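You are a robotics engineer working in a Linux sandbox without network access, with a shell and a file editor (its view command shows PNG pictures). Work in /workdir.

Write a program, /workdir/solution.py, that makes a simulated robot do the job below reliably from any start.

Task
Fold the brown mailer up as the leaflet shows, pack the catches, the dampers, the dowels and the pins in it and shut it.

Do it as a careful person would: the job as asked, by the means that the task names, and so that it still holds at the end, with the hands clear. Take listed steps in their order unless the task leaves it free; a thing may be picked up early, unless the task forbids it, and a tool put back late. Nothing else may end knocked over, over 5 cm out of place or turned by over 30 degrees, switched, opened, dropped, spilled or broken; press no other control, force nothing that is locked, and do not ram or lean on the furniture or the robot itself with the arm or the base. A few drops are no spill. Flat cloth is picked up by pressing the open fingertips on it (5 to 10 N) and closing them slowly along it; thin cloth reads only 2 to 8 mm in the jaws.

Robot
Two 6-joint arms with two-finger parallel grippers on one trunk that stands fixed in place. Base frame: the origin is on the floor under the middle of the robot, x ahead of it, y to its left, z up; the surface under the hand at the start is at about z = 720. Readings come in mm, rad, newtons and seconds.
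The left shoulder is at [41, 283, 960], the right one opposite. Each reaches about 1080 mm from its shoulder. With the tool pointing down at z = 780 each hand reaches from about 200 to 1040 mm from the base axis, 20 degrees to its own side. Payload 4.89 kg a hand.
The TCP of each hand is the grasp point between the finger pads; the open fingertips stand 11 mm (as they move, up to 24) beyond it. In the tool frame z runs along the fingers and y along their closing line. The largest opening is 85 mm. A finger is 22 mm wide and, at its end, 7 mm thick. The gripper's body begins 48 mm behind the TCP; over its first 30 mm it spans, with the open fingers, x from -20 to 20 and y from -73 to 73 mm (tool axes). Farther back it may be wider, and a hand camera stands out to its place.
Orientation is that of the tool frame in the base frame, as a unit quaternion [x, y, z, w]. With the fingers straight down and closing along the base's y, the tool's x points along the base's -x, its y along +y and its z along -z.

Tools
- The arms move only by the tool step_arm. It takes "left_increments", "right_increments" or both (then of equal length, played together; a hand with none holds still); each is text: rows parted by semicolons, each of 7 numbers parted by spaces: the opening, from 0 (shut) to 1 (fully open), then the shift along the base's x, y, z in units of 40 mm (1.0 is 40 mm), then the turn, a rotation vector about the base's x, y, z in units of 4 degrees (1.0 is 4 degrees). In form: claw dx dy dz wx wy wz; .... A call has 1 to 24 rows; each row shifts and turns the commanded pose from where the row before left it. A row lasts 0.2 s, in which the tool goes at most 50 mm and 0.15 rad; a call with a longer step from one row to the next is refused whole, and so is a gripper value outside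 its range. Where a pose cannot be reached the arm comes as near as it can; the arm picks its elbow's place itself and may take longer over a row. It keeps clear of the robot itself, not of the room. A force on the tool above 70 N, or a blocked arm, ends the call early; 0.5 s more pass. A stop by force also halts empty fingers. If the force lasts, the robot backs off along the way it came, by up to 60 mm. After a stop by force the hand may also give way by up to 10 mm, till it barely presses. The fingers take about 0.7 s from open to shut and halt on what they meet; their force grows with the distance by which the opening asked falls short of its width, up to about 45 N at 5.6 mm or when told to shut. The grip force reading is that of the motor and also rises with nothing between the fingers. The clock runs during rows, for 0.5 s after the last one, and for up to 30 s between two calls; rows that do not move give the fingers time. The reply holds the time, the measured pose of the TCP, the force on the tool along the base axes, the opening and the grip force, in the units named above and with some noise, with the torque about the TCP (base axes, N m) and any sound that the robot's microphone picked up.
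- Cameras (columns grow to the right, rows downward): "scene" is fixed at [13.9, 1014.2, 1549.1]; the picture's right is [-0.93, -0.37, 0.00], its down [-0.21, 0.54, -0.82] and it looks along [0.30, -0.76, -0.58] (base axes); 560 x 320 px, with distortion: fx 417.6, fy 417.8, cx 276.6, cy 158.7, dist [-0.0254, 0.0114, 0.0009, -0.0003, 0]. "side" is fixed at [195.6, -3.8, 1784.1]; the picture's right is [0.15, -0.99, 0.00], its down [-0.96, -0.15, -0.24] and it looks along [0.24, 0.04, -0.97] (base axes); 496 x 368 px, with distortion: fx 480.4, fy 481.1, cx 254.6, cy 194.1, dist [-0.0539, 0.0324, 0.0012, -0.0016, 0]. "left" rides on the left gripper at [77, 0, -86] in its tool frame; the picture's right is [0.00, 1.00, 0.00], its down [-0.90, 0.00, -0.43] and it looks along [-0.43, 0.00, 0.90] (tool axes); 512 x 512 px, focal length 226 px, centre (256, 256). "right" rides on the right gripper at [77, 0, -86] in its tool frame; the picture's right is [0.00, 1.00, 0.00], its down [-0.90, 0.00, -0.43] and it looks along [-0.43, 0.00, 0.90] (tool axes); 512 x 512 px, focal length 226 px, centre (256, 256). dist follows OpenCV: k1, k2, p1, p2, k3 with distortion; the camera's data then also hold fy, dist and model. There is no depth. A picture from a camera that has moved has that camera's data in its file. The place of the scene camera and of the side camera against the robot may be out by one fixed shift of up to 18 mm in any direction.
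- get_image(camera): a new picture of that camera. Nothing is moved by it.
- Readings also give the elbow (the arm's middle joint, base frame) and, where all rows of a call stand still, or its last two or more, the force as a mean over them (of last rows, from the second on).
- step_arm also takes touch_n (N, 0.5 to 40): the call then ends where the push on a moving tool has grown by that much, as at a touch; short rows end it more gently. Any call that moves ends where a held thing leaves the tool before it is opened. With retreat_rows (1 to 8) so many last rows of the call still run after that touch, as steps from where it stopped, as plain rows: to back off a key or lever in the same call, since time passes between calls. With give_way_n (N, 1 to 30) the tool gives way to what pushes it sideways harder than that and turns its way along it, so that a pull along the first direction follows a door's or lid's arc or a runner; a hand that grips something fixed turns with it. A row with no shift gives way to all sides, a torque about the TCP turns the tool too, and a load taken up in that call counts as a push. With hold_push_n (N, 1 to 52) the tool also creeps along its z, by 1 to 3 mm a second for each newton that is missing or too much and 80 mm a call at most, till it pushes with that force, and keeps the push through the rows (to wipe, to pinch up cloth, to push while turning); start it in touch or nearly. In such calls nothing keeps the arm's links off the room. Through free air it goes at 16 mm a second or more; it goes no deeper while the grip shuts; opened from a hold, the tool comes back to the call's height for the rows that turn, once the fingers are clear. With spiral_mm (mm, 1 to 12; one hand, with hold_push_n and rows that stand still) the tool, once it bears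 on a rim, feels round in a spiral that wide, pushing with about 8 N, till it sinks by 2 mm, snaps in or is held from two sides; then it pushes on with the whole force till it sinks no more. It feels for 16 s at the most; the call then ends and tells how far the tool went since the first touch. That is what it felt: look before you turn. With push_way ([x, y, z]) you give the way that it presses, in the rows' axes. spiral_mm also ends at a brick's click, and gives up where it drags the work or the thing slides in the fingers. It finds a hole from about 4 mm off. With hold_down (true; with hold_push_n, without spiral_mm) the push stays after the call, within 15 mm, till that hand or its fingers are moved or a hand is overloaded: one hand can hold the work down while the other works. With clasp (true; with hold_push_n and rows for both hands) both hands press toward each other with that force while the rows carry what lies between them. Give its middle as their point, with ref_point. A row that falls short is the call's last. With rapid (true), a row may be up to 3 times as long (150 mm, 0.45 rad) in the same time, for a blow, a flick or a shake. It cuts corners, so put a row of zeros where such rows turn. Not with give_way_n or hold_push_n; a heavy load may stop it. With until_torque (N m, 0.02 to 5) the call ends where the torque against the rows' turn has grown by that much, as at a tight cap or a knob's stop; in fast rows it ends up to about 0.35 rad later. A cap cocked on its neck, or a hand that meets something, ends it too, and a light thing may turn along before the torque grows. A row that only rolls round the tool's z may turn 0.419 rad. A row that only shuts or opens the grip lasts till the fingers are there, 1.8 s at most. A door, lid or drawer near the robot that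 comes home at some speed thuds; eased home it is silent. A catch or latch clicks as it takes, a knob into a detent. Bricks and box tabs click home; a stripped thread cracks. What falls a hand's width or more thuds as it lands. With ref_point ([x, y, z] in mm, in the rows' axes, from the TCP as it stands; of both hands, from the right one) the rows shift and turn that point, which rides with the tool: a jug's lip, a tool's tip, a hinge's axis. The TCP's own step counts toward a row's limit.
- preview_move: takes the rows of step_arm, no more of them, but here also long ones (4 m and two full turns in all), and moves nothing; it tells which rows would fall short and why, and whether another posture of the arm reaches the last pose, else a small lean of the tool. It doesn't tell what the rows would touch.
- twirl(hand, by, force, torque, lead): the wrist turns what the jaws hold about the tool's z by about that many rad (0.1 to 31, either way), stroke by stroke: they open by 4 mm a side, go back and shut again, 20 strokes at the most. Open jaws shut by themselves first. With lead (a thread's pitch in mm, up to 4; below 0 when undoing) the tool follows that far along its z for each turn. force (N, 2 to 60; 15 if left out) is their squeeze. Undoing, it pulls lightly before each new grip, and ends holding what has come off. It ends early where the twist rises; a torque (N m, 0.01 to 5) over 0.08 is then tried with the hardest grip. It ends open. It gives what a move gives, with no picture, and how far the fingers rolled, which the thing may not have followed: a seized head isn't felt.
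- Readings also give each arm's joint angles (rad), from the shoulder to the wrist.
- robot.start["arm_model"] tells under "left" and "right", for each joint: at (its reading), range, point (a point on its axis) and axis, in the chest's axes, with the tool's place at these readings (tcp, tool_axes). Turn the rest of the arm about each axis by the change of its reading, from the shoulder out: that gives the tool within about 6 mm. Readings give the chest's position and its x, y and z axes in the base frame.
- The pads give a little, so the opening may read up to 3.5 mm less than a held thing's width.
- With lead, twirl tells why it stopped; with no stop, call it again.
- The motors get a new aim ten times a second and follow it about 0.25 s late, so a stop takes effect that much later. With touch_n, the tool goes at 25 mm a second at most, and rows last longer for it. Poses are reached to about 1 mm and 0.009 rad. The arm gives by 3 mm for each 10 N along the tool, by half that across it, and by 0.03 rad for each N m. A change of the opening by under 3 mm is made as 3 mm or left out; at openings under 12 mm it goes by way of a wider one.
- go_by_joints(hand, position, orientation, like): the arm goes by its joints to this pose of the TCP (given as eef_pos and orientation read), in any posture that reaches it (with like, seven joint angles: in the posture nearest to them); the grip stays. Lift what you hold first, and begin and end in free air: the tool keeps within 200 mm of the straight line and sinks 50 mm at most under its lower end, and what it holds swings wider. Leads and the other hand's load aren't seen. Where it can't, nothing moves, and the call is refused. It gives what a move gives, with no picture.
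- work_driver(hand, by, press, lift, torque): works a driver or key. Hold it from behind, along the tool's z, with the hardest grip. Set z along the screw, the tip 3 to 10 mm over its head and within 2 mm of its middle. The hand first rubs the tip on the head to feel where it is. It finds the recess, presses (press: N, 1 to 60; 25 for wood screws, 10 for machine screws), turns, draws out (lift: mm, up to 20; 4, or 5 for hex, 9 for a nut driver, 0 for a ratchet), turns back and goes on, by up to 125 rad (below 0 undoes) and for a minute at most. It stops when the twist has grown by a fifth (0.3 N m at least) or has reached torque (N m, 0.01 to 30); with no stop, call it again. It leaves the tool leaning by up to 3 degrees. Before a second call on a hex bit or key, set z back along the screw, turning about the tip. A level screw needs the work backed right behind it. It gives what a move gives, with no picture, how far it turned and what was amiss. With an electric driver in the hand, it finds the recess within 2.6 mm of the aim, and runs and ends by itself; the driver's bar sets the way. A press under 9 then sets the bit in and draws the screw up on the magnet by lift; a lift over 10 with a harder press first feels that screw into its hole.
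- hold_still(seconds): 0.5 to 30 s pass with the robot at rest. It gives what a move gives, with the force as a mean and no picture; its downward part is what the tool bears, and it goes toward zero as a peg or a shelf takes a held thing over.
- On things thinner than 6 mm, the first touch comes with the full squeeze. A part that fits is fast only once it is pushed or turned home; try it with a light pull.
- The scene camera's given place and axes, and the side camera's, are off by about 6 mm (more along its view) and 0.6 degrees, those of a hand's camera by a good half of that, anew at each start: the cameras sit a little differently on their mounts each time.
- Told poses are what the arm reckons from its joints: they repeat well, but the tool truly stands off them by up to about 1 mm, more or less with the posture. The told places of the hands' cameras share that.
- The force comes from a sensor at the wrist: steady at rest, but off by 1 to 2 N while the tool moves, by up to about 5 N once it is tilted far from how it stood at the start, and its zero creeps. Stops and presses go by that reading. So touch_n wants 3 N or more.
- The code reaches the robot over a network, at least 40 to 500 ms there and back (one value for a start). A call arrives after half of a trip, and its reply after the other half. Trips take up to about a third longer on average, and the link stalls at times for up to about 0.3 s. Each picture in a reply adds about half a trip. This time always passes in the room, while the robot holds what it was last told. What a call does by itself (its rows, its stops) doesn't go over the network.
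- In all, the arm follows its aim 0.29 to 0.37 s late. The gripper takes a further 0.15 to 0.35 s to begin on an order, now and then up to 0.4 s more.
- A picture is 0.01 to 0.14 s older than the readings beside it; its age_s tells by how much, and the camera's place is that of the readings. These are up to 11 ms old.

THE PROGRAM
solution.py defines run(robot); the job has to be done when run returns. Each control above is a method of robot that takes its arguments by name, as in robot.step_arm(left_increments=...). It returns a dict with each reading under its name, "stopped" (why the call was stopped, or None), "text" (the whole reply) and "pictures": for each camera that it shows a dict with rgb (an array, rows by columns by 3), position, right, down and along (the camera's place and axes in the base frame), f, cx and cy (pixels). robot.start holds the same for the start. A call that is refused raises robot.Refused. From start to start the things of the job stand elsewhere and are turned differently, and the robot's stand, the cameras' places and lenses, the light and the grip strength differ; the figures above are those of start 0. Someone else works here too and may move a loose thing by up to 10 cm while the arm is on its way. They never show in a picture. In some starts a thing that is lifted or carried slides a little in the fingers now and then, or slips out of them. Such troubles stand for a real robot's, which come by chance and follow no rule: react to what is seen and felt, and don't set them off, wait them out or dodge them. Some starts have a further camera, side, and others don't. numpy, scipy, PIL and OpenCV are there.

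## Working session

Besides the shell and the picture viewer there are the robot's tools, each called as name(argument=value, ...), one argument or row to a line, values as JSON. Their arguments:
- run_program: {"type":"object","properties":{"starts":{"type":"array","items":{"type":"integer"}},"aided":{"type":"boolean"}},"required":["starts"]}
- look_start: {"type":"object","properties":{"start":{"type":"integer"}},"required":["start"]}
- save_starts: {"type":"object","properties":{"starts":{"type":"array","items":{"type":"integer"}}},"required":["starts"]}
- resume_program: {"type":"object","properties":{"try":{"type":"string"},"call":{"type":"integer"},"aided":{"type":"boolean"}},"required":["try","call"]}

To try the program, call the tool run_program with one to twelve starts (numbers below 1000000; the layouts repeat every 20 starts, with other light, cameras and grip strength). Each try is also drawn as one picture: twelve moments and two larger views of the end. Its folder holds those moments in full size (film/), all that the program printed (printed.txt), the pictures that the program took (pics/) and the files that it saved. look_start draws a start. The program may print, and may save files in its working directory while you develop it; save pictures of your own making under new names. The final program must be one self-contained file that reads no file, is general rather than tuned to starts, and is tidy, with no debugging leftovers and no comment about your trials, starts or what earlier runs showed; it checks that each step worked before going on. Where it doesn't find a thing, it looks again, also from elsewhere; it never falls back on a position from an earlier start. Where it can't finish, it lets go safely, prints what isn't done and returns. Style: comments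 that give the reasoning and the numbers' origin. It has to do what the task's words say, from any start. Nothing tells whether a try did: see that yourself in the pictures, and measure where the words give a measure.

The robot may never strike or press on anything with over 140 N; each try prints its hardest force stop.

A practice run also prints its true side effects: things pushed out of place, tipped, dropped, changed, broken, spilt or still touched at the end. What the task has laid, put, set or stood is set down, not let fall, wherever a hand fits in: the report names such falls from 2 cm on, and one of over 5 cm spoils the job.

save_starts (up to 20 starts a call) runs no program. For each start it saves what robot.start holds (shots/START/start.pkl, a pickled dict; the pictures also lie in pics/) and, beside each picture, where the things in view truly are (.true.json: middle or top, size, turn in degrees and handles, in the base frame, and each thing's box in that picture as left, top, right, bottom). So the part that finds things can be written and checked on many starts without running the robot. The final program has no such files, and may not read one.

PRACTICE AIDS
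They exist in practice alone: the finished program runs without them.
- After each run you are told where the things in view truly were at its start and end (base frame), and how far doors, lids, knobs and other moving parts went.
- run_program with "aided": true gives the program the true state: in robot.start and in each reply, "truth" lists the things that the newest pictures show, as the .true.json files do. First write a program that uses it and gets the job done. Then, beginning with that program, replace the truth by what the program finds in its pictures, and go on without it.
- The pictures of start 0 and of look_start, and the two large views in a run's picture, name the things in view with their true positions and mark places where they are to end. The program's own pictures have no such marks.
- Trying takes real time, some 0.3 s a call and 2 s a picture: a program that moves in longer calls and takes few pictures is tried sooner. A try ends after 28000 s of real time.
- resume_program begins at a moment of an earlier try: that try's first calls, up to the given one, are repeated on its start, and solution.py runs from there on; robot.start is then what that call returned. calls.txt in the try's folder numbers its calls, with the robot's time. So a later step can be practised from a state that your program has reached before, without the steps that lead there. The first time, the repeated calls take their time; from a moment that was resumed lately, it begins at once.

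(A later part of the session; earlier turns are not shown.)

View /tmp/v.png

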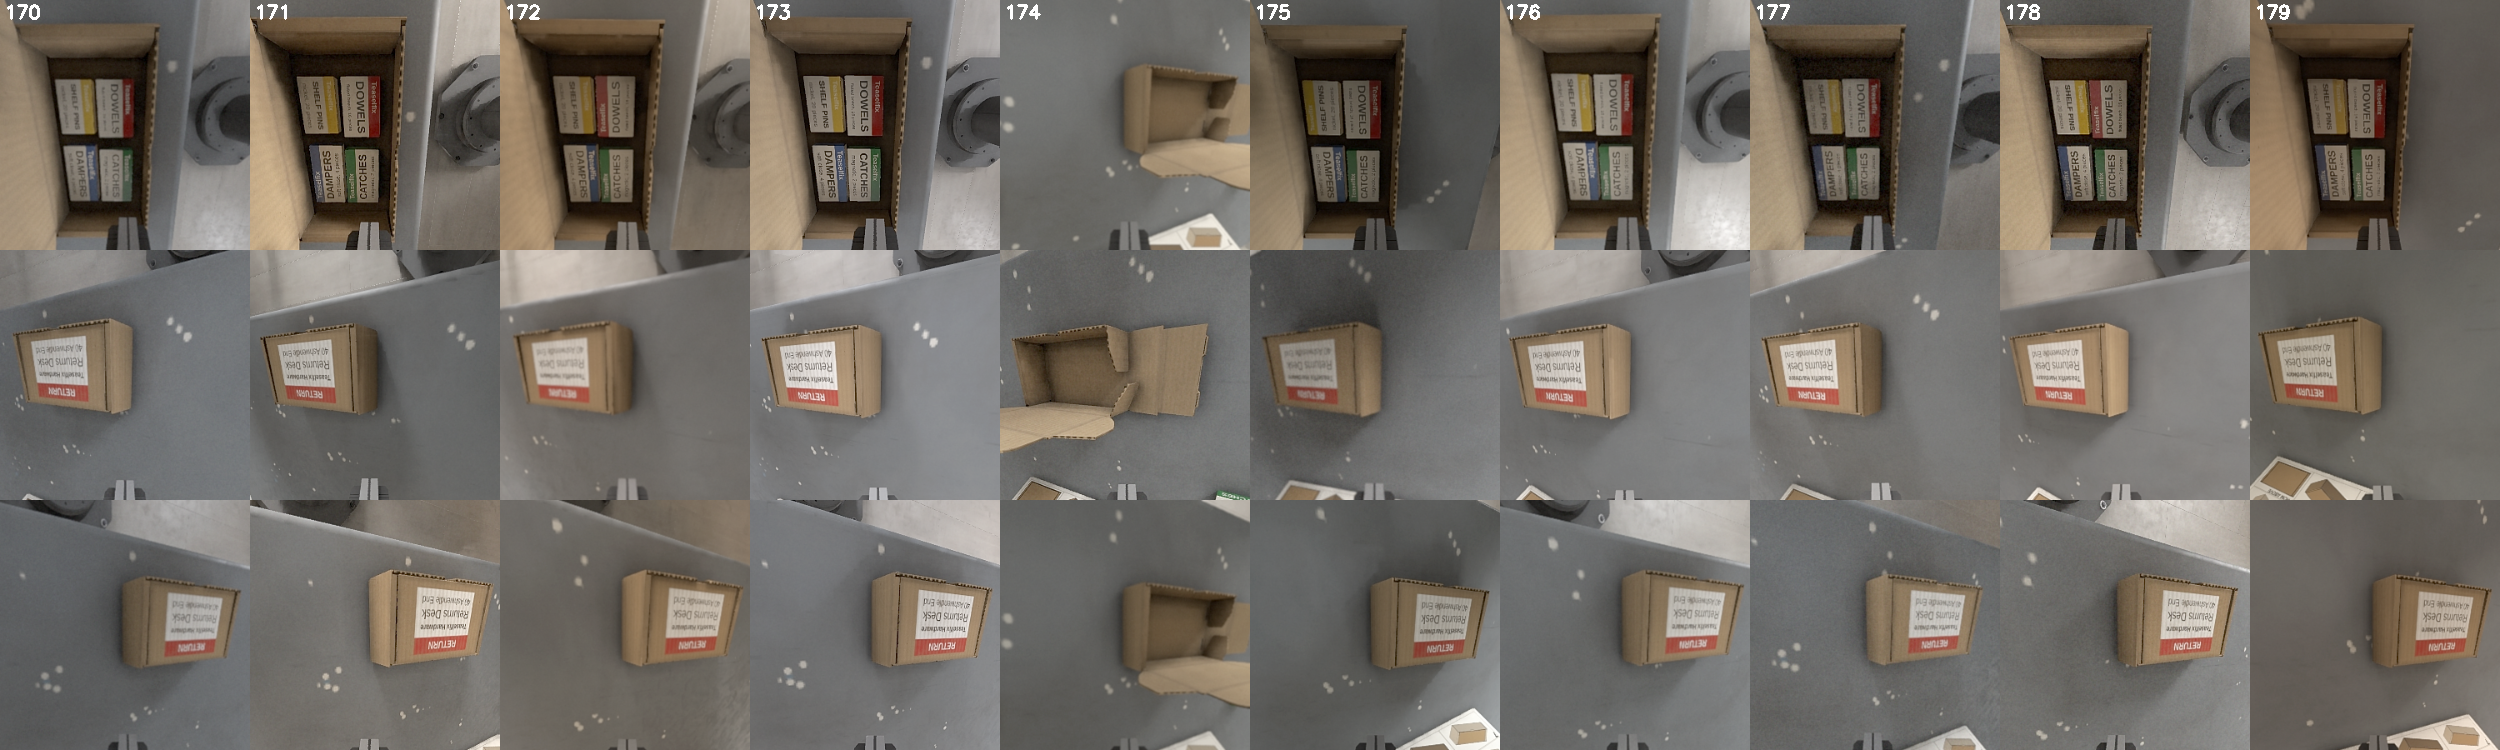

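```bash
cd /workdir && cat src/d_fold.py
```

```text
# ---------------------------------------------------------------- folding, packing and shutting

HINGE = vec(54, BOARD / 2)    # (y, z) of the back wall's crease
LID_HINGE = vec(54, 56.6)     # the lid's crease, once the back wall stands
SKIN = BALL + BOARD / 2       # from the middle of a fingertip to the middle of the board that it touches
PUSH = 45                     # the x at which the lid is pushed: near the hand that holds, or the mailer would turn
GRIP = 25                     # the x at which the front wall is taken: clear of its thumb notch
HOLD = 35                     # the same where the other hand works inside the mailer, and needs room
RUN_UP = 20                   # the jaws reach their full squeeze on thin board if they shut in one go from this far
FIRM = 10                     # the least squeeze that keeps the board from turning between the pads


def front_edge(back, front=0):
    """The front wall's edge while the back wall lies flat and the two creases stand at these angles."""
    return vec(GRIP, *(HINGE + polar(108, 180 - back) + polar(55, 180 - back - front)))


class Job(Scene):
    """The steps of the leaflet. Each is written for the right side, and mirrored by the hand's side s."""

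    def __init__(self, robot):
        super().__init__(robot)
        self.rolled, self.locked = set(), set()               # the sides that have been begun, and those finished
        self.clicks_due = {}                                  # the count of clicks at which each side is home

    def angle(self, name, side=None): return self.state.get((name, side) if side else name, 0)

    def recognise(self, shots, state, folded):
        """Fit the mailer to the pictures, beginning with this state, and keep the result if they bear it out."""
        cards = [shot.card for shot in shots]
        # Creases that are held or locked at exactly 90 degrees stay so; the others may be off by a few.
        slack = {**PLACE, **{name: 4 for name in MAILER.panels if name != 'floor' and state.get(name) != 90}}
        state = fit(MAILER, state, slack, shots, cards, (12, 6))[0]
        for name in folded:
            state[name] = scan_fold(shots, state, name, range(0, 126, 5))
        state, tally = fit(MAILER, state, slack, shots, cards, (7, 4, 3), .3 * (len(shots) - 1))
        trace(self, 'look', tally, shots, state)  #D
        if agreement(tally) > .6:
            self.state = state
        return agreement(tally) > .6

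    def look(self, folded=(), hands=None):
        """Find the mailer anew with the free hands. folded gives the angles expected of creases just worked."""
        hands = hands or [hand for hand in self.hands if hand is not self.holder]
        expected = {**self.state, **dict(folded)}
        # At the first place the camera stands over the mailer's middle line, and sees past the ears of both walls.
        for x, y, z, lean in ((200, 77, 190, 30), (180, 40, 290, 15)):
            for hand in hands:
                hand.to(self.box, (hand.side * x, y, z), -90, (hand.side * lean, 0), 0, END).wait()
            self.rig.run()
            shots = self.rig.shoot(*hands)
            # If it isn't where it was, someone may have moved it by up to 100 mm.
            if (self.recognise(shots, expected, folded)
                    or self.recognise(shots, search_mailer(shots, expected, 140, 50), folded)):
                return shots
        raise Snag('the mailer is not where and as it should be')

    def press(self, hand, place, spin, lean, newtons):
        """Bear down on a place with the shut fingers. The arm gives by 1 mm for 3 N along the tool, or 6 N across."""
        box, place = self.box, vec(*place)
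        hand.to(box, place + (0, 0, 20), spin, lean, 0, TIP).wait(3).run().tare()
        hand.to(box, place + (0, 0, 9), speed=25).to(box, place + (0, 0, 2), speed=6).rest()
        for _ in range(5):
            x, y, z = hand.force(box)
            if abs(z - newtons) < 3 and math.hypot(x, y) < 2.5:
                break
            hand.by(box, (x / 6, y / 6, (z - newtons) / 3) if z > 2 else (0, 0, -4), speed=6).rest()
        rep(hand, box, 'press')  #D
        need(hand.force(box)[2] > newtons / 2 and hand.at(box)[2] > place[2] - 2, 'found nothing to press on')

    def pinched(self, hand, what):
        """Check that the jaws hold one layer of board, not none and not two. A slack grip is taken anew."""
        for _ in range(3):
            if hand.squeeze < FIRM:
                print('SLACK', what, hand.squeeze, hand.width)  #D
                hand.wait(2, RUN_UP).wait(4, 0).run()
        rep(hand, self.box, what)  #D
        need(BOARD - 1.2 < hand.width < 2 * BOARD - .5, 'did not get hold of the ' + what)

    # ------------------------------------------------------------ the back and front walls

    def lift_front(self):
        """Nothing gets under flat board. So one hand pins the back wall, and a pad of the other lifts the front edge
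        by friction, far enough to leave the crease between them bent."""
        box, hand, w = self.box, self.right, 60
        self.left.to(box, (GRIP - 10, 72, 80), 180, (-30, 0), 0, TIP)
        hand.to(box, (GRIP, -117, 80), 0, (0, -4), w, (0, w / 2 + BALL, reach(w) - BALL)).run()
        self.press(self.left, (GRIP - 10, 72, BOARD), 180, (-30, 0), 20)
        hand.to(box, (GRIP, -117, 9)).wait(3).run().tare()
        hand.to(box, (GRIP, -117, 1.8), speed=5).rest()
        z = hand.at(box)[2] - 1
        rep(hand, box, 'table')  #D
        # With the tip pressed on the table, so that it can't ride over, feel for the edge at -109.
        for y in np.arange(-114, -102, .7):
            if hand.to(box, (GRIP, y, z), speed=5).rest().force(box)[1] < -7:
                break
        rep(hand, box, 'edge')  #D
        # The push grows to about 14 N as the crease stiffens, and the pad leans back to stay under the edge.
        for back in np.interp(np.arange(1, 31), range(0, 31, 6), (0, 2, 6, 12, 18, 25)):
            inward = y + 109 + np.interp(back, (2, 20), (0, 5))
            place = front_edge(back, min(.45 * back, 9)) + (0, *polar(inward, -1.2 * back)) + (0, 0, z - .5)
            hand.to(box, place, lean=(0, -np.interp(back, (.5, 6), (4, 34))), speed=12, rate=15)
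        hand.rest()
        rep(hand, box, 'lifted')  #D
        need(hand.force(box)[1] < -4, 'the front edge slipped off the finger')
        hand.to(box, (GRIP, -130, 30), speed=40)

    def fold_back(self):
        """Fold the back wall upside down: wall and lid stay on the table, and the floor is turned over them."""
        if self.stands:
            return
        self.lay_out()
        self.lift_front()
        box, hand, w = self.box, self.right, 50
        hand.to(box, (GRIP, -122, 14), 0, (0, -34), w, (0, w / 2, reach(w) - 12), 60)
        for back in range(4, 56, 3):
            hand.to(box, front_edge(back, 3), speed=50)
        # The fingers go 63 mm in, past the front wall onto the floor, so that the front crease is held flat.
        hand.to(box, front_edge(55), lean=(0, -35), point=(0, (w - BOARD) / 2, 24 - 63), speed=40)
        hand.to(box, front_edge(55), w=RUN_UP, point=(0, (RUN_UP - BOARD) / 2, 24 - 63), steps=4).wait()
        hand.to(box, front_edge(55), w=0, point=(0, 0, 24 - 63), speed=30).wait(4).run()
        self.pinched(hand, 'floor')
        self.left.by(box, (0, 0, 12), speed=30).by(box, (-80, 40, 40)).to(box, (-300, 0, 200), -90, (0, 0)).run()
        # 135 degrees is as far as it goes, for the ears then meet the sides. That needs room from the leaflet.
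        hand.to(box, (GRIP, 54, 1), lean=(0, 0), point=(0, 0, 124)).to(box, (GRIP, -20, 1), speed=60)
        hand.to(box, (GRIP, -20, .5), lean=(0, 45), rate=25).rest()
        self.pinched(hand, 'floor')
        hand.to(box, (GRIP, -20, 1.5), lean=(0, 0)).to(box, (GRIP, 54, 1.5), speed=60)
        # Take hold of the front wall alone, and lay the floor down by it: the back wall and the lid rise.
        hand.wait(3, RUN_UP).settle().to(box, (GRIP, 54, 109.5), point=(0, 0, 44), speed=60).wait(5, 0).run()
        self.pinched(hand, 'front wall')
        for back in range(85, -1, -5):
            lean = 0, np.interp(back, (0, 50, 90), (-10, -40, 0))
            hand.to(box, (GRIP, *(HINGE + polar(108, 180 - back))), lean=lean, speed=60)
        # With the floor on the table, tilting the hand bends the front wall to 135 degrees too.
        stand = self.stand
        hand.to(stand, (GRIP, -54, 2), 0, (0, 0), speed=60).to(stand, (GRIP, -54, .5), lean=(0, 45), rate=25).wait()
        hand.to(stand, (GRIP, -54, .5), lean=(0, 0)).rest()
        self.pinched(hand, 'front wall')
        self.holder = hand
        self.state.update(stand.state, front=90)
        self.look({'back': 65})
        need(self.stands, 'the back wall does not stand')

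    def pinch_front(self, hand):
        """Hold the mailer by its front wall, upright and pressed lightly on the table."""
        box, s = self.box, hand.side
        y = min(-62, -41 - 55 * cos(self.angle('front')))     # the outer pad passes 9 mm outside the leaning wall
        hand.to(box, (s * HOLD, y, 95), -90 + 90 * s, (s * 15, 0), 44, END).settle()
        hand.to(box, (s * HOLD, y, 35), speed=60).to(box, (s * HOLD, -59, 22), speed=60)
        hand.to(box, (s * HOLD, -54, 22), w=RUN_UP, steps=3).wait(4, 0)
        hand.by(box, (0, 0, -.7)).rest()
        self.pinched(hand, 'front wall')
        self.holder, self.state['front'] = hand, 90

    def astray(self, distance, angle):
        box, stand = self.box, self.stand
        return math.dist(box.origin, stand.origin) > distance or abs(wrap(box.yaw - stand.yaw)) > angle

    def hold_front(self, hand):
        """Make this hand the holder, and bring the mailer back to its stand if it has wandered."""
        if self.holder is hand:
            return
        if self.holder:
            self.let_go()
        self.pinch_front(hand)
        s, stand = hand.side, self.stand
        if self.astray(15, 4):
            hand.to(stand, (s * HOLD, -54, 21.5), -90 + 90 * s, (s * 15, 0), speed=50, rate=15).rest()
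            self.state.update(stand.state)
            self.look()

    def let_go(self, next_holder=None):
        """Let go of the front wall. It springs back to 68 degrees, unless a locked side holds its ear."""
        hand, self.holder = self.holder, next_holder
        hand.point = vec(*END)
        hand.wait(4, 36).settle().by(self.box, (hand.side * 15, -5, 80))
        hand.to(self.box, (hand.side * 220, -20, 200), -90, (0, 0)).run()
        self.look({'front': 88 if self.locked else 68})

    def fetch_back(self):
        """Return the open tray to its stand if it has been moved: farther off, the leaning hands run out of reach."""
        if self.astray(35, 8) and self.angle('lid') < 30:
            self.hold_front(self.right)
            self.let_go()

    # ------------------------------------------------------------ the ears and the sides

    def fold_ears(self, hand):
        """Wipe both ears of one side round to 165 degrees with the shut fingers, so that they stay square.

        An ear that stood out farther would overhang the side and bear it down. With a lean of 50 degrees the hand's
        upper knuckle passes 20 mm outside the lid's wing."""
        s = hand.side
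        for t, name in ((-1, 'front ear'), (1, 'back ear')):
            if self.angle(name, s) < 55:
                self.hold_front(hand.other)
                box, wall = self.box, 90 if t < 0 else self.angle('back')
                hand.to(box, (s * 210, t * 90, 70), -90, (s * 50, 0), 0, KNOB).settle().to(box, (s * 133, t * 88, 24))
                # The finger's middle goes round 34 mm from the ear's crease and 14 behind its face; the wall may lean.
                for a in np.linspace(-10, 165, 19):
                    u, v = polar(34, a) + polar(14, a - 90)
                    hand.to(box, (s * (95 + u), t * (54 + (20 * cos(wall) - v) / sin(wall)), 24), speed=40)
                hand.wait().to(box, (s * 72, t * 8, 30), speed=80).to(box, (s * 100, t * 8, 85), speed=100)
                hand.to(box, (s * 200, t * 8, 85))
        self.look({('front ear', s): 88, ('back ear', s): 88})
        need(min(self.angle('front ear', s), self.angle('back ear', s)) >= 55, 'an ear is not folded in')

    def raise_side(self, hand):
        """The holder lifts the front edge, and the back edge stays down. That lets a finger under a side.

        Pushed up to 95 degrees, the side keeps about 40: enough to get the jaws round it later."""
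        s, holder = hand.side, hand.other
        if self.angle('outer', s) > 31:
            return
        self.hold_front(holder)
        box, y = self.box, -34
        hand.to(box, (s * 245, y, 50), -90, (s * 45, 0), 0, KNOB).settle().to(box, (s * 235, y, 13), speed=60).run()
        # 42 mm leave 30 under the side, for a finger that is 22 high. The wall tilts along, to spare its crease,
        # and the mailer comes forward, to keep the sinking lid off the leaflet.
        crease, lift, tilt = vec(0, -54, 0), vec(0, -8, 42), vec(-10, 0, 0)
        holder.by(box, lift, speed=50).swing(box, crease + lift, tilt).rest()
        peek(self, 'rock'); rep(holder, box)  #D
        hand.to(box, (s * 198, y, 15), speed=60).run()
        holder.swing(box, crease + lift, -tilt).by(box, -lift, speed=50)
        hand.wait(3)
        # The shut fingers, 20 mm thick, swing up behind the side, 92 mm from its crease.
        for a in range(15, 96, 5):
            x, z = (98, BOARD / 2) + polar(92, a) + polar(10 + BOARD / 2, a - 90)
            hand.to(box, (s * x, y, z), speed=50)
        hand.wait().to(box, (s * 200, y, 110), speed=80).run()
        self.look({('outer', s): 40})
        need(self.angle('outer', s) > 31, 'a side wall has not risen')

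    def hold_lid(self, hand):
        """Take the sagging lid by its flap and bring it upright, and the back wall with it."""
        box, s, x = self.box, hand.side, hand.side * 50
        y, z = box.into(MAILER.outlines(self.state)[list(MAILER.panels).index('flap')][4])[1:] - HINGE
        sag = math.degrees(math.atan2(z, y))
        print('sag', sag)  #D

        def on_lid(r, a): return (x, *(HINGE + polar(r, a)))

        # The flap ends 210 mm from the back wall's crease. The open jaws come over it, draw it up, and shut on the lid.
        hand.to(box, (s * 200, 60, 260), -90 + 90 * s, (0, 10), 60, END)
        hand.to(box, on_lid(235, sag), lean=(0, 15)).settle()
        hand.to(box, on_lid(180, sag), speed=80).to(box, on_lid(175, 75), speed=60)
        hand.to(box, on_lid(150, 75), w=30, steps=4).to(box, on_lid(150, 75), w=RUN_UP, steps=2).wait(5, 0)
        hand.swing(box, (0, *HINGE), (15, 0, 0)).rest().tare().by(box, (0, 0, -4), speed=6).rest()
        self.pinched(hand, 'lid')
        hand.hold_down(12)                                    # 4 N of friction, for a push of 3 at the front corner
        self.state.update(back=89, lid=0, flap=0)

    def span(self, hand, inner, outer, steps=None):
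< truncated lines 257-353 >
...""
        s, other = hand.side, hand.other
        if not self.sprung(hand):
            self.raise_side(hand)
        if self.locked:
            self.hold_front(other)
            self.roll_side(hand)
        else:
            need(not self.sprung(hand), 'both sides have sprung open')
            self.hold_front(hand)
            self.hold_lid(other)
            self.let_go(other)
            self.roll_side(hand)
            self.holder = None
            other.wait(4, 40).settle().by(self.box, (0, 0, 75)).to(self.box, (-s * 120, -62, 230), lean=(-s * 15, 0))
            self.pinch_front(other)
        self.enter_tabs(hand)

    def lock_side(self, hand):
        """Close a side, unless its tabs keep it upright already, and press it home."""
        s = hand.side
        if s in self.locked:
            return
        home = self.clicks_due.setdefault(s, self.rig.clicks + 2)
        if self.angle('outer', s) < 80:
            self.close_side(hand)
        self.hold_front(hand.other)
        # The tabs click 8 degrees short of square; a second press, a little aside on the narrow top, seats the wall.
        for k, (x, y) in enumerate(((93, -10), (95, 5), (93.5, 22), (93.5, -28))):
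            if k < 2 or self.rig.clicks < home:
                self.press_top(hand, x, y)
                peek(self, 'top')  #D
        hand.to(self.box, (s * 200, -10, 130))
        need(self.rig.clicks >= home, 'the tabs have not clicked home')
        self.locked.add(s)
        self.state.update({(name, s): 90 for name in ('outer', 'top', 'inner', 'front ear', 'back ear')})
        self.look({'back': 88})

    def lock_sides(self):
        """A side that has sprung open comes last, when the other one keeps the front and back wall upright for it."""
        for hand in sorted((self.right, self.left), key=self.sprung):
            self.lock_side(hand)

    # ------------------------------------------------------------ the cartons

    def put_in(self, hand, carton):
        """The cartons lie in one layer, two by two. Open fingers don't fit between them and the walls, so each is
        let go with the fingertips just over its neighbours, 8 mm above the floor."""
        box, (x, y) = self.box, carton.slot
        u, v, z = hand.aim(box)
        if not carton.base:
            # Low over the table, and round the wings, which reach out to 133.
            s = math.copysign(1, u)
            if v > 0:
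                hand.to(box, (s * max(abs(u), 235), v, z)).to(box, (s * 230, 0, z), -90, (0, -15))
            if v > 0 or abs(u) > 165:
                hand.to(box, (s * 165, -15, z), -90, (0, -15))
        hand.by(box, (0, 0, WALL + 20 - z), speed=100).to(box, (x, y - 6, WALL + 20), -90, (0, -15), speed=235)
        if fault(self, hand, carton): return  #D
        need(self.carry(hand.to(box, (x, y, 50), speed=60), carton), 'lost the ' + carton.name)
        self.set_down(hand.to(box, (x, y, 19.5), speed=20), carton.length + 4).by(box, (0, -20, 80))

    def lay_flat(self, hand, carton):
        """Set a carton that stands on an end or a side down beside the mailer, tilted so far that it settles flat."""
        box, x, z = self.box, hand.side * 230, WALL + carton.height
        hand.by(box, (0, 0, z - hand.aim(box)[2]), speed=100).to(box, (x, 0, z), -90, (0, -15))
        hand.to(box, (x, 0, 70), lean=(0, 45)).to(box, (x, 0, 50), speed=60)
        need(self.carry(hand, carton), 'lost the ' + carton.name)
        self.set_down(hand.to(box, (x, 0, 16), speed=20), carton.span + 20, 4).by(box, (0, 0, 80))

    def topple(self, hand, carton):
        """Stroke inward over a side wall. That lays down a carton that stands or leans there: a tall one is pushed,
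        and one that is level with the wall is dragged by its top, 18 mm till it tips."""
        box, (x, y, _) = self.box, self.box.into(carton.frame.origin)
        s, y, z = math.copysign(1, x), np.clip(y, -36, 24), np.clip(carton.top, 54, WALL + 1)
        hand.to(box, (s * 135, y, 130), -90, (0, -15), 0, END).settle().to(box, (s * 135, y, WALL + 6), speed=80).run()
        hand.to(box, (s * 83, y, WALL + 6), speed=25).to(box, (s * 82, y, z + 1.5), speed=6)
        hand.to(box, (s * 50, y, z - 1), speed=15).to(box, (s * 35, y, 44), speed=15).wait().run(touch_n=25)
        hand.by(box, (0, 0, 80))

    def make_room(self, hand, carton):
        """Shift the mailer away from a carton that has come to lie too near it for the hand."""
        shift = -math.copysign(80, self.box.into(carton.frame.origin)[0])
        self.rise(hand).run()
        self.stand = Frame(*self.box.out((shift, 0, 0))[:2], -90)
        self.hold_front(hand.other)
        self.let_go()

    def seated(self, carton):
        """Does it lie flat in its slot? 9 mm off, it would come under a wing or the flap."""
        off = self.box.into(carton.frame.origin)[:2] - carton.slot
        square = abs(sin(carton.frame.yaw - self.box.yaw)) < .25
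        return carton.height == carton.HEIGHT and square and np.abs(off).max() < 9

    def pack(self, carton):
        """Bring a carton to its slot, from wherever and however it lies, and see it there."""
        if self.holder:
            self.let_go()
        self.fetch_back()
        taken = False
        for _ in range(6):
            hand = self.spot(carton)
            # One that has fallen in is set down anew. If the fingers can't get at it, it may stay if it lies low.
            if carton.base == BOARD and (taken and self.seated(carton) or carton.tries > 1 and carton.top < 45):
                if carton.name in NEW: print(self.box.into(SEEN[carton.name]['centre']) - (*carton.slot, 0), SEEN[carton.name]['tilt'])  #D
                hand.to(self.box, (hand.side * 230, -30, 190), -90, speed=220, rate=40)
                return
            approach = (self.hand_balls(self.grip_frame(carton), 15, (0, 0, carton.grip + z)) for z in (0, 52))
            if not carton.base and not all(map(self.clears_mailer, approach)):
                self.make_room(hand, carton)
                continue
            carton.tries += carton.base == BOARD
            self.look(hands=[hand.other])
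            taken = self.take(hand, carton, 15)
            if taken:
                (self.put_in if carton.height == carton.HEIGHT else self.lay_flat)(hand, carton)
            elif carton.base:
                self.topple(hand, carton)
        raise Snag('the %s do not come to their place' % carton.name)

    # ------------------------------------------------------------ the lid

    def fold_wing(self, hand, gap):
        """The front finger wipes the wing round, and the jaws then clamp it back against the lid, to this gap."""
        box, s, w, z = self.box, hand.side, 40, 112
        hand.to(box, (s * 200, 100, 190), -90 + 90 * s, (s * 55, 0), w, (0, 0, reach(w))).settle()
        hand.to(box, (s * 120, 95, z))
        for a in range(-10, 101, 10):
            x, y = (87, 54 + w / 2 + BALL) + polar(30, -a) + polar(10, 90 - a)
            hand.to(box, (s * x, y, z), speed=40)
        hand.wait().to(box, (s * 58, 49, z), speed=40).wait().to(box, (s * 58, 42.5, z), w=26, steps=3).wait()
        hand.to(box, (s * 58, 54 + BOARD / 2 - max(gap, BOARD) / 2, z), w=gap, steps=5).wait(4).run()
        rep(hand, box, 'wing')  #D
        need(hand.width < 14, 'a wing does not fold back')    # doubled back, lid and wing are 8 to 10 mm thick

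    def fold_lid(self):
        """The wings go to 170 degrees, to stand square. The flap gets 112: its spring then keeps the lid shut."""
        left, right = self.hands
        self.look({'lid': self.angle('lid')})
        self.fetch_back()
        box = self.box
        # The flap is folded second, so if it is bent the right wing is too, and then needs no hold on the lid.
        straight = self.angle('flap') < 20
        if straight:
            up = polar(1, self.angle('back') + self.angle('lid'))
            left.to(box, (-120, 40, 260), 180, (-15, 0), 50, END).to(box, (-40, *(LID_HINGE + 195 * up))).settle()
            left.to(box, (-10, *(LID_HINGE + 130 * up)), speed=80).to(box, (-10, 54, 148), speed=60)
            left.wait(6, 0).by(box, (0, 0, -1.5)).rest()
            self.pinched(left, 'lid')
        self.fold_wing(right, 0)
        if straight:
            left.wait(4, 40).settle().by(box, (-25, 0, 95)).run()
        # The right hand's clamp now holds the lid and bears the mailer down, while the left wipes the flap forward.
        right.by(box, (0, 0, -1.5))
        left.to(box, (0, 85, 250), 180, (-15, 0), 0, TIP).settle().to(box, (0, 70, 197), speed=80)
        for a in range(0, 113, 8):
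            left.to(box, (0, *((54, 161.2) + polar(36, 90 + a) + polar(SKIN, a))), speed=30)
        left.wait().to(box, (0, 10, 240), speed=80).to(box, (-200, 60, 250))
        self.fold_wing(left, 10)
        for hand in self.hands:
            hand.wait(4, 24)
        self.rig.run()
        for hand in self.hands:
            hand.wait()
        self.rig.run()
        for hand in self.hands:
            hand.resync().by(box, (hand.side * 82, 0, 57), speed=80)
        self.look({('wing', -1): 95, ('wing', 1): 100, 'flap': 55})
        need(min(self.angle('wing', -1), self.angle('wing', 1)) > 84, 'a wing would meet its wall')
        need(self.angle('flap') > 35, 'the flap is not bent')

    def square_wing(self, hand):
        """The right wing was clamped hard to hold the lid, and has kept 104 degrees. Its crease is stiff enough to stay
        where a fingertip, which comes in under the flap, puts it."""
        box, z = self.box, 108
        x, y = (87, 54) + polar(36, -95) - (6.5 + BOARD / 2, 0)      # 6.5: half of the shut fingertips
        hand.to(box, (0, -30, 200), -90, (-35, -35)).to(box, (55, 15, z)).to(box, (x, y, z), speed=20).wait(3)
        hand.to(box, (55, 15, z), speed=60).to(box, (25, -25, z + 12)).to(box, (0, -35, 225))

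    def straddle(self, hand, slope, flap, **how):
        """Put the fingertips on the lid and on the flap, 30 mm to either side of their crease."""
        crease = LID_HINGE + polar(104.6, 180 - slope)
        a = crease + polar(30, -slope) + polar(SKIN, 90 - slope)
        b = crease + polar(30, 180 - slope + flap) + polar(SKIN, 90 - slope + flap)
        w, lean = np.linalg.norm(a - b) - 2 * BALL, slope - flap / 2
        return hand.to(self.box, (PUSH, *(a + b) / 2), 180, (0, lean), w, (0, 0, reach(w) - BALL), **how)

    def shut(self):
        """One hand holds the mailer down. The other lowers the lid, with the flap bent to 113 degrees, at which its
        edge passes 8 mm behind the front wall. slope is the lid's angle over the tray."""
        self.fetch_back()
        box, hand = self.box, self.left
        slope = min(90, 180 - self.angle('back') - self.angle('lid'))

        def push_lid(slope, lean, above=0, **how):
            place = LID_HINGE + polar(74.6, 180 - slope) + polar(SKIN, 90 - slope) + polar(above, 90 - lean)
            far_tip = 0, hand.w / 2 + BALL, reach(hand.w) - BALL
            return hand.to(box, (PUSH, *place), 180, (0, lean), point=far_tip, **how)

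        tucked = slope < 28                                   # lower than that, the flap's edge is inside already
        if not tucked:
            self.right.to(box, (200, -30, 150), -90, (40, 0), 0, TIP)
            hand.to(box, (-120, 0, 235), -90, (-20, 0), 0, END)
            self.press(self.right, (93.8, -30, WALL), -90, (40, 0), 18)
        if slope > 80:
            self.square_wing(hand)
        hand.to(box, (-100, 20, 240), 180, (0, 10), 80, END)
        lean = min(25, slope)
        push_lid(slope + 3, lean, 190 - 1.2 * slope).settle()
        push_lid(slope + 3, lean, 15, speed=80)
        if not tucked:
            # The far finger first draws the lid forward: at the upright lid a straddling hand would be out of reach.
            # The near finger rises meanwhile, so as to come down on the flap's face and not on its edge.
            drawn = min(slope, 56)
            for slope, lean in np.linspace((slope, lean), (drawn, drawn - 12), 12):
                push_lid(slope, lean, speed=40)
            peek(self, 'drawn'); rep(hand, box); rep(self.right, box)  #D
            self.straddle(hand, slope, 25, steps=4).wait(3)
            self.straddle(hand, slope, 45, steps=3).wait()
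            self.straddle(hand, slope, 70, steps=3).wait()
            peek(self, '70'); rep(hand, box); rep(self.right, box)  #D
            self.straddle(hand, slope - 2, 92, steps=4).wait(3)
            self.straddle(hand, slope - 4, 113, steps=4).wait(4).run()
            peek(self, 'bent'); rep(hand, box)  #D
            need(hand.width < hand.w + 2.5, 'the flap does not bend')
            for slope in np.linspace(slope - 6, 22, 10):
                self.straddle(hand, slope, 113, steps=1 if slope > 40 else 2)
            hand.rest()
            peek(self, 'in'); rep(hand, box)  #D
            need(hand.at(box)[2] - hand.aim(box)[2] < 3.5, 'the flap has not entered')
            # The holding finger overhangs its wall by 2 or 3 mm, and would be in the way of the lid's edge.
            self.right.by(box, (0, 0, 8), speed=30).by(box, (60, 0, 60)).run()
            peek(self, 'free'); rep(hand, box)  #D
        # From here the finger on the lid pushes alone.
        for slope in np.linspace(slope - 1, 0, 8):
            push_lid(slope, 0, speed=20, rate=25)
        hand.wait().by(box, (0, 0, -3), speed=5).rest()
        rep(hand, box, 'shut')  #D
        hand.by(box, (0, 0, 60), speed=40).run()
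        shots = self.look({'flap': 89, 'lid': 89})
        if self.angle('lid') > 70:
            self.state['lid'] = lid_angle(shots, self.state)
        print('lid', self.angle('lid'))  #D
        need(self.angle('lid') > 87, 'the lid does not stay shut')

    # ------------------------------------------------------------ after a snag

    def release(self):
        """Let go of whatever is held, and draw both hands back and up. A carton is set down first."""
        self.holder = None
        for hand in self.hands:
            hand.path, hand.point = [], vec(*END)
        for hand in self.hands:
            hand.resync()
            if hand.loaded and hand.squeeze > 12:
                hand.by(BASE, (0, 0, min(0, 4 - hand.aim(BASE)[2])), speed=20).wait().run(touch_n=6)
            hand.loaded = False
            hand.wait(5, min(hand.width + 16, 85) if hand.width > 1 else 0).settle()
            if hand.aim(BASE)[2] < 170:
                hand.by(BASE, -60 * hand.R[:, 2], speed=60)   # back along the fingers, out from under any overhang
            self.rise(hand, 80).run()

    def recover(self):
        """Clear the hands, and see how things stand."""
        self.release()
        if self.stands:
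            loose = {name: angle for name, angle in self.state.items() if name in MAILER.panels and 20 < angle != 90}
            self.look({'front': 88 if self.locked else 68, **loose})
        elif self.bench:
            self.review()
```

```bash
cd /workdir && sed -n 255,356p src/d_fold.py
```

```text
    def span(self, hand, inner, outer, steps=None):
        """Put the ends of the two pads at these places."""
        s, jaw = hand.side, vec(*outer) - inner
        w, skew = np.linalg.norm(jaw), math.degrees(math.atan2(-jaw[1], jaw[0]))
        lean = polar(math.degrees(math.asin(-jaw[2] / w)), -skew) * (s, 1)
        return hand.to(self.box, (inner + jaw / 2) * (s, 1, 1), -90 - s * skew, lean, w, (0, 0, reach(w)), steps=steps)

    def turn_over(self, hand, skew):
        """The inner finger pushes a side up, and its inner wall over the ears. Returns where that finger ends."""
        s, y, jaw = hand.side, -10, vec(56, 0, -16)
        need(self.angle('outer', s) > 28, 'the side has sunk')
        self.rolled.add(s)
        self.span(hand, vec(228, y, 110), (228, y, 110) + jaw).settle()
        self.span(hand, vec(228, y, 26), (228, y, 26) + jaw, 5)
        # The side reaches 114 mm from its crease. The finger's sloping back pushes it up from below that edge.
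        for a in range(24, 91, 3):
            if a > 45:
                # The outer finger swings clear of the front wall, which leans out by 25 mm, or else of the side.
                y, jaw = (y - 17 / 15, jaw + vec(-45, -65, -20) / 15) if skew else (y, jaw + vec(14, 0, -10) / 15)
            offset = np.interp(a, (30, 90), (14, 19)), np.interp(a, (30, 90), (-18, -26))
            x, z = (98, BOARD / 2) + polar(114, a) + offset
            self.span(hand, vec(x, y, z), (x, y, z) + jaw, 2 if a == 24 else 1)
        # Once the outer wall stands against the ears, the inner wall turns on about the wall's top.
        for a in range(95, 136 if skew else 171, 5):
            radius, behind = np.interp(a, (90, 135, 170), (33, 30, 37)), np.interp(a, (90, 135, 170), (19, 12, 5))
            x, z = (95, 56.6) + polar(radius, a) + polar(behind, a - 90)
            self.span(hand, vec(x, y, z), (x, y, z) + jaw, 1)
        hand.wait()
        return vec(x, y, z)

    def push_back(self, hand):
        """A side that has sprung open is still curled over the ears, so the outer finger alone can stand it up."""
        y, jaw = -10, vec(50, 0, -50)
        self.span(hand, vec(160, y, 110), (160, y, 110) + jaw).settle()
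        for a in range(35, 91, 5):
            x, z = (98 + BOARD / 2, BOARD / 2) + polar(47, a)
            self.span(hand, (x, y, z) - jaw, (x, y, z), 8 if a == 35 else 1)
        peek(self, 'pushed', 'side', 'scene', hand.name); rep(hand, self.box)  #D
        return vec(60, y, 68)

    def push_corner(self, hand, inner):
        """With the jaws skew, the outer pad pushes the front wall upright and backs the outer wall at the same time."""
        self.span(hand, inner + (0, 19, 0), (91, -56, 46), 10).rest()
        self.span(hand, vec(70, 0, 66), (92.4, -57, 44), 8).rest()
        self.span(hand, vec(64, -4, 42), (92.6, -57.5, 40), 6).rest()
        peek(self, 'deeper'); rep(hand, self.box)  #D
        # The pad, 22 mm wide, rolls round the corner till the jaws are square to the wall.
        for skew, along, z in ((50, -5, 32), (40, 1, 30), (30, 7, 30), (15, 13, 30), (0, 19, 30)):
            out = polar(1, -skew)
            outer = (99.35, -55) + polar(along, 90 - skew) - (.5 + max(0, along - 11) * sin(skew) / cos(skew)) * out
            inner = outer - out * (outer[0] + 11 * sin(skew) - 74) / cos(skew)
            self.span(hand, vec(*inner, z), (*outer, z), 4)

    def roll_side(self, hand):
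        """Roll a side over its ears and clamp it. They pass under its top only if the front and back wall are upright.

        On the first side the other hand holds the back; on the second that is held already, and it holds the front."""
        s, box, first = hand.side, self.box, not self.locked
        inner = self.push_back(hand) if self.sprung(hand) else self.turn_over(hand, first)
        self.state.update({('outer', s): 50, ('top', s): 42, ('inner', s): 60})      # as it springs open if this fails
        if first:
            self.push_corner(hand, inner)
        else:
            self.span(hand, inner, (99, -10, 49), 5).wait(4)
            self.span(hand, vec(64, -10, 42), (99, -10, 40), 6).rest()
            rep(hand, box, 'deeper')  #D
            self.span(hand, vec(74, -10, 30), (99, -10, 30), 4)
        # The tabs drag on the floor for the last 20 degrees, so the inner wall is pushed home by its lower edge.
        y = -36 if first else -10
        for inner, outer, z, steps in ((65, 100, 12, 5), (65, 100, 6, 3), (80, 99.5, 6, 6), (91.5, 98, 6, 6)):
            self.span(hand, vec(inner, y, z), (outer, y, z), steps).wait(2 * (z == 6))
        hand.wait(5, 0).run()
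        rep(hand, box, 'clamp'); peek(self, 'clamp')  #D
        need(7 < hand.width < 12.5, 'the inner wall has not come down')      # outer wall, ear, inner wall: 9 mm

    def enter_tabs(self, hand):
        """A clamped side springs open again unless its tabs are in their slots. So the jaws stay round it and tilt,
        till the palm between them, then 43 mm above their tips, bears on the wall's top with 10 to 15 N."""
        box, hand.point = self.box, vec(*END)
        x = hand.wait(6, 9.6).settle().aim(box)[0]            # loose enough to slide, tight enough to guide the tabs
        hand.to(box, (x, 25, 22), lean=(0, -45), speed=30, rate=20).rest()
        hand.tare(); peek(self, 'tilted'); rep(hand, box)  #D
        hand.to(box, (x, 25, 11), speed=5).rest()
        rep(hand, box, 'palm'); peek(self, 'palm')  #D
        hand.wait(4, 24).settle().by(box, (0, -40, 65))

    def press_top(self, hand, x, y):
        """Press a rolled wall down by 7 mm, or 20 N, to seat its tabs in their slots. The hand leans off the lid."""
        box, x = self.box, hand.side * x
        hand.to(box, (x, y, 72), -90, (0, -8 if y < 0 else -20), 0, END).wait(3).settle().tare()
        hand.to(box, (x, y, 61), speed=20).to(box, (x, y, 51), speed=5).rest()
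        rep(hand, box, 'top')  #D
        hand.by(box, (0, 0, 25), speed=60).run()

    def sprung(self, hand): return hand.side in self.rolled and self.angle('outer', hand.side) < 80

    def close_side(self, hand):
        """Roll a side in. Its two tabs enter their slots only while the front wall is upright."""
        s, other = hand.side, hand.other
        if not self.sprung(hand):
            self.raise_side(hand)
```

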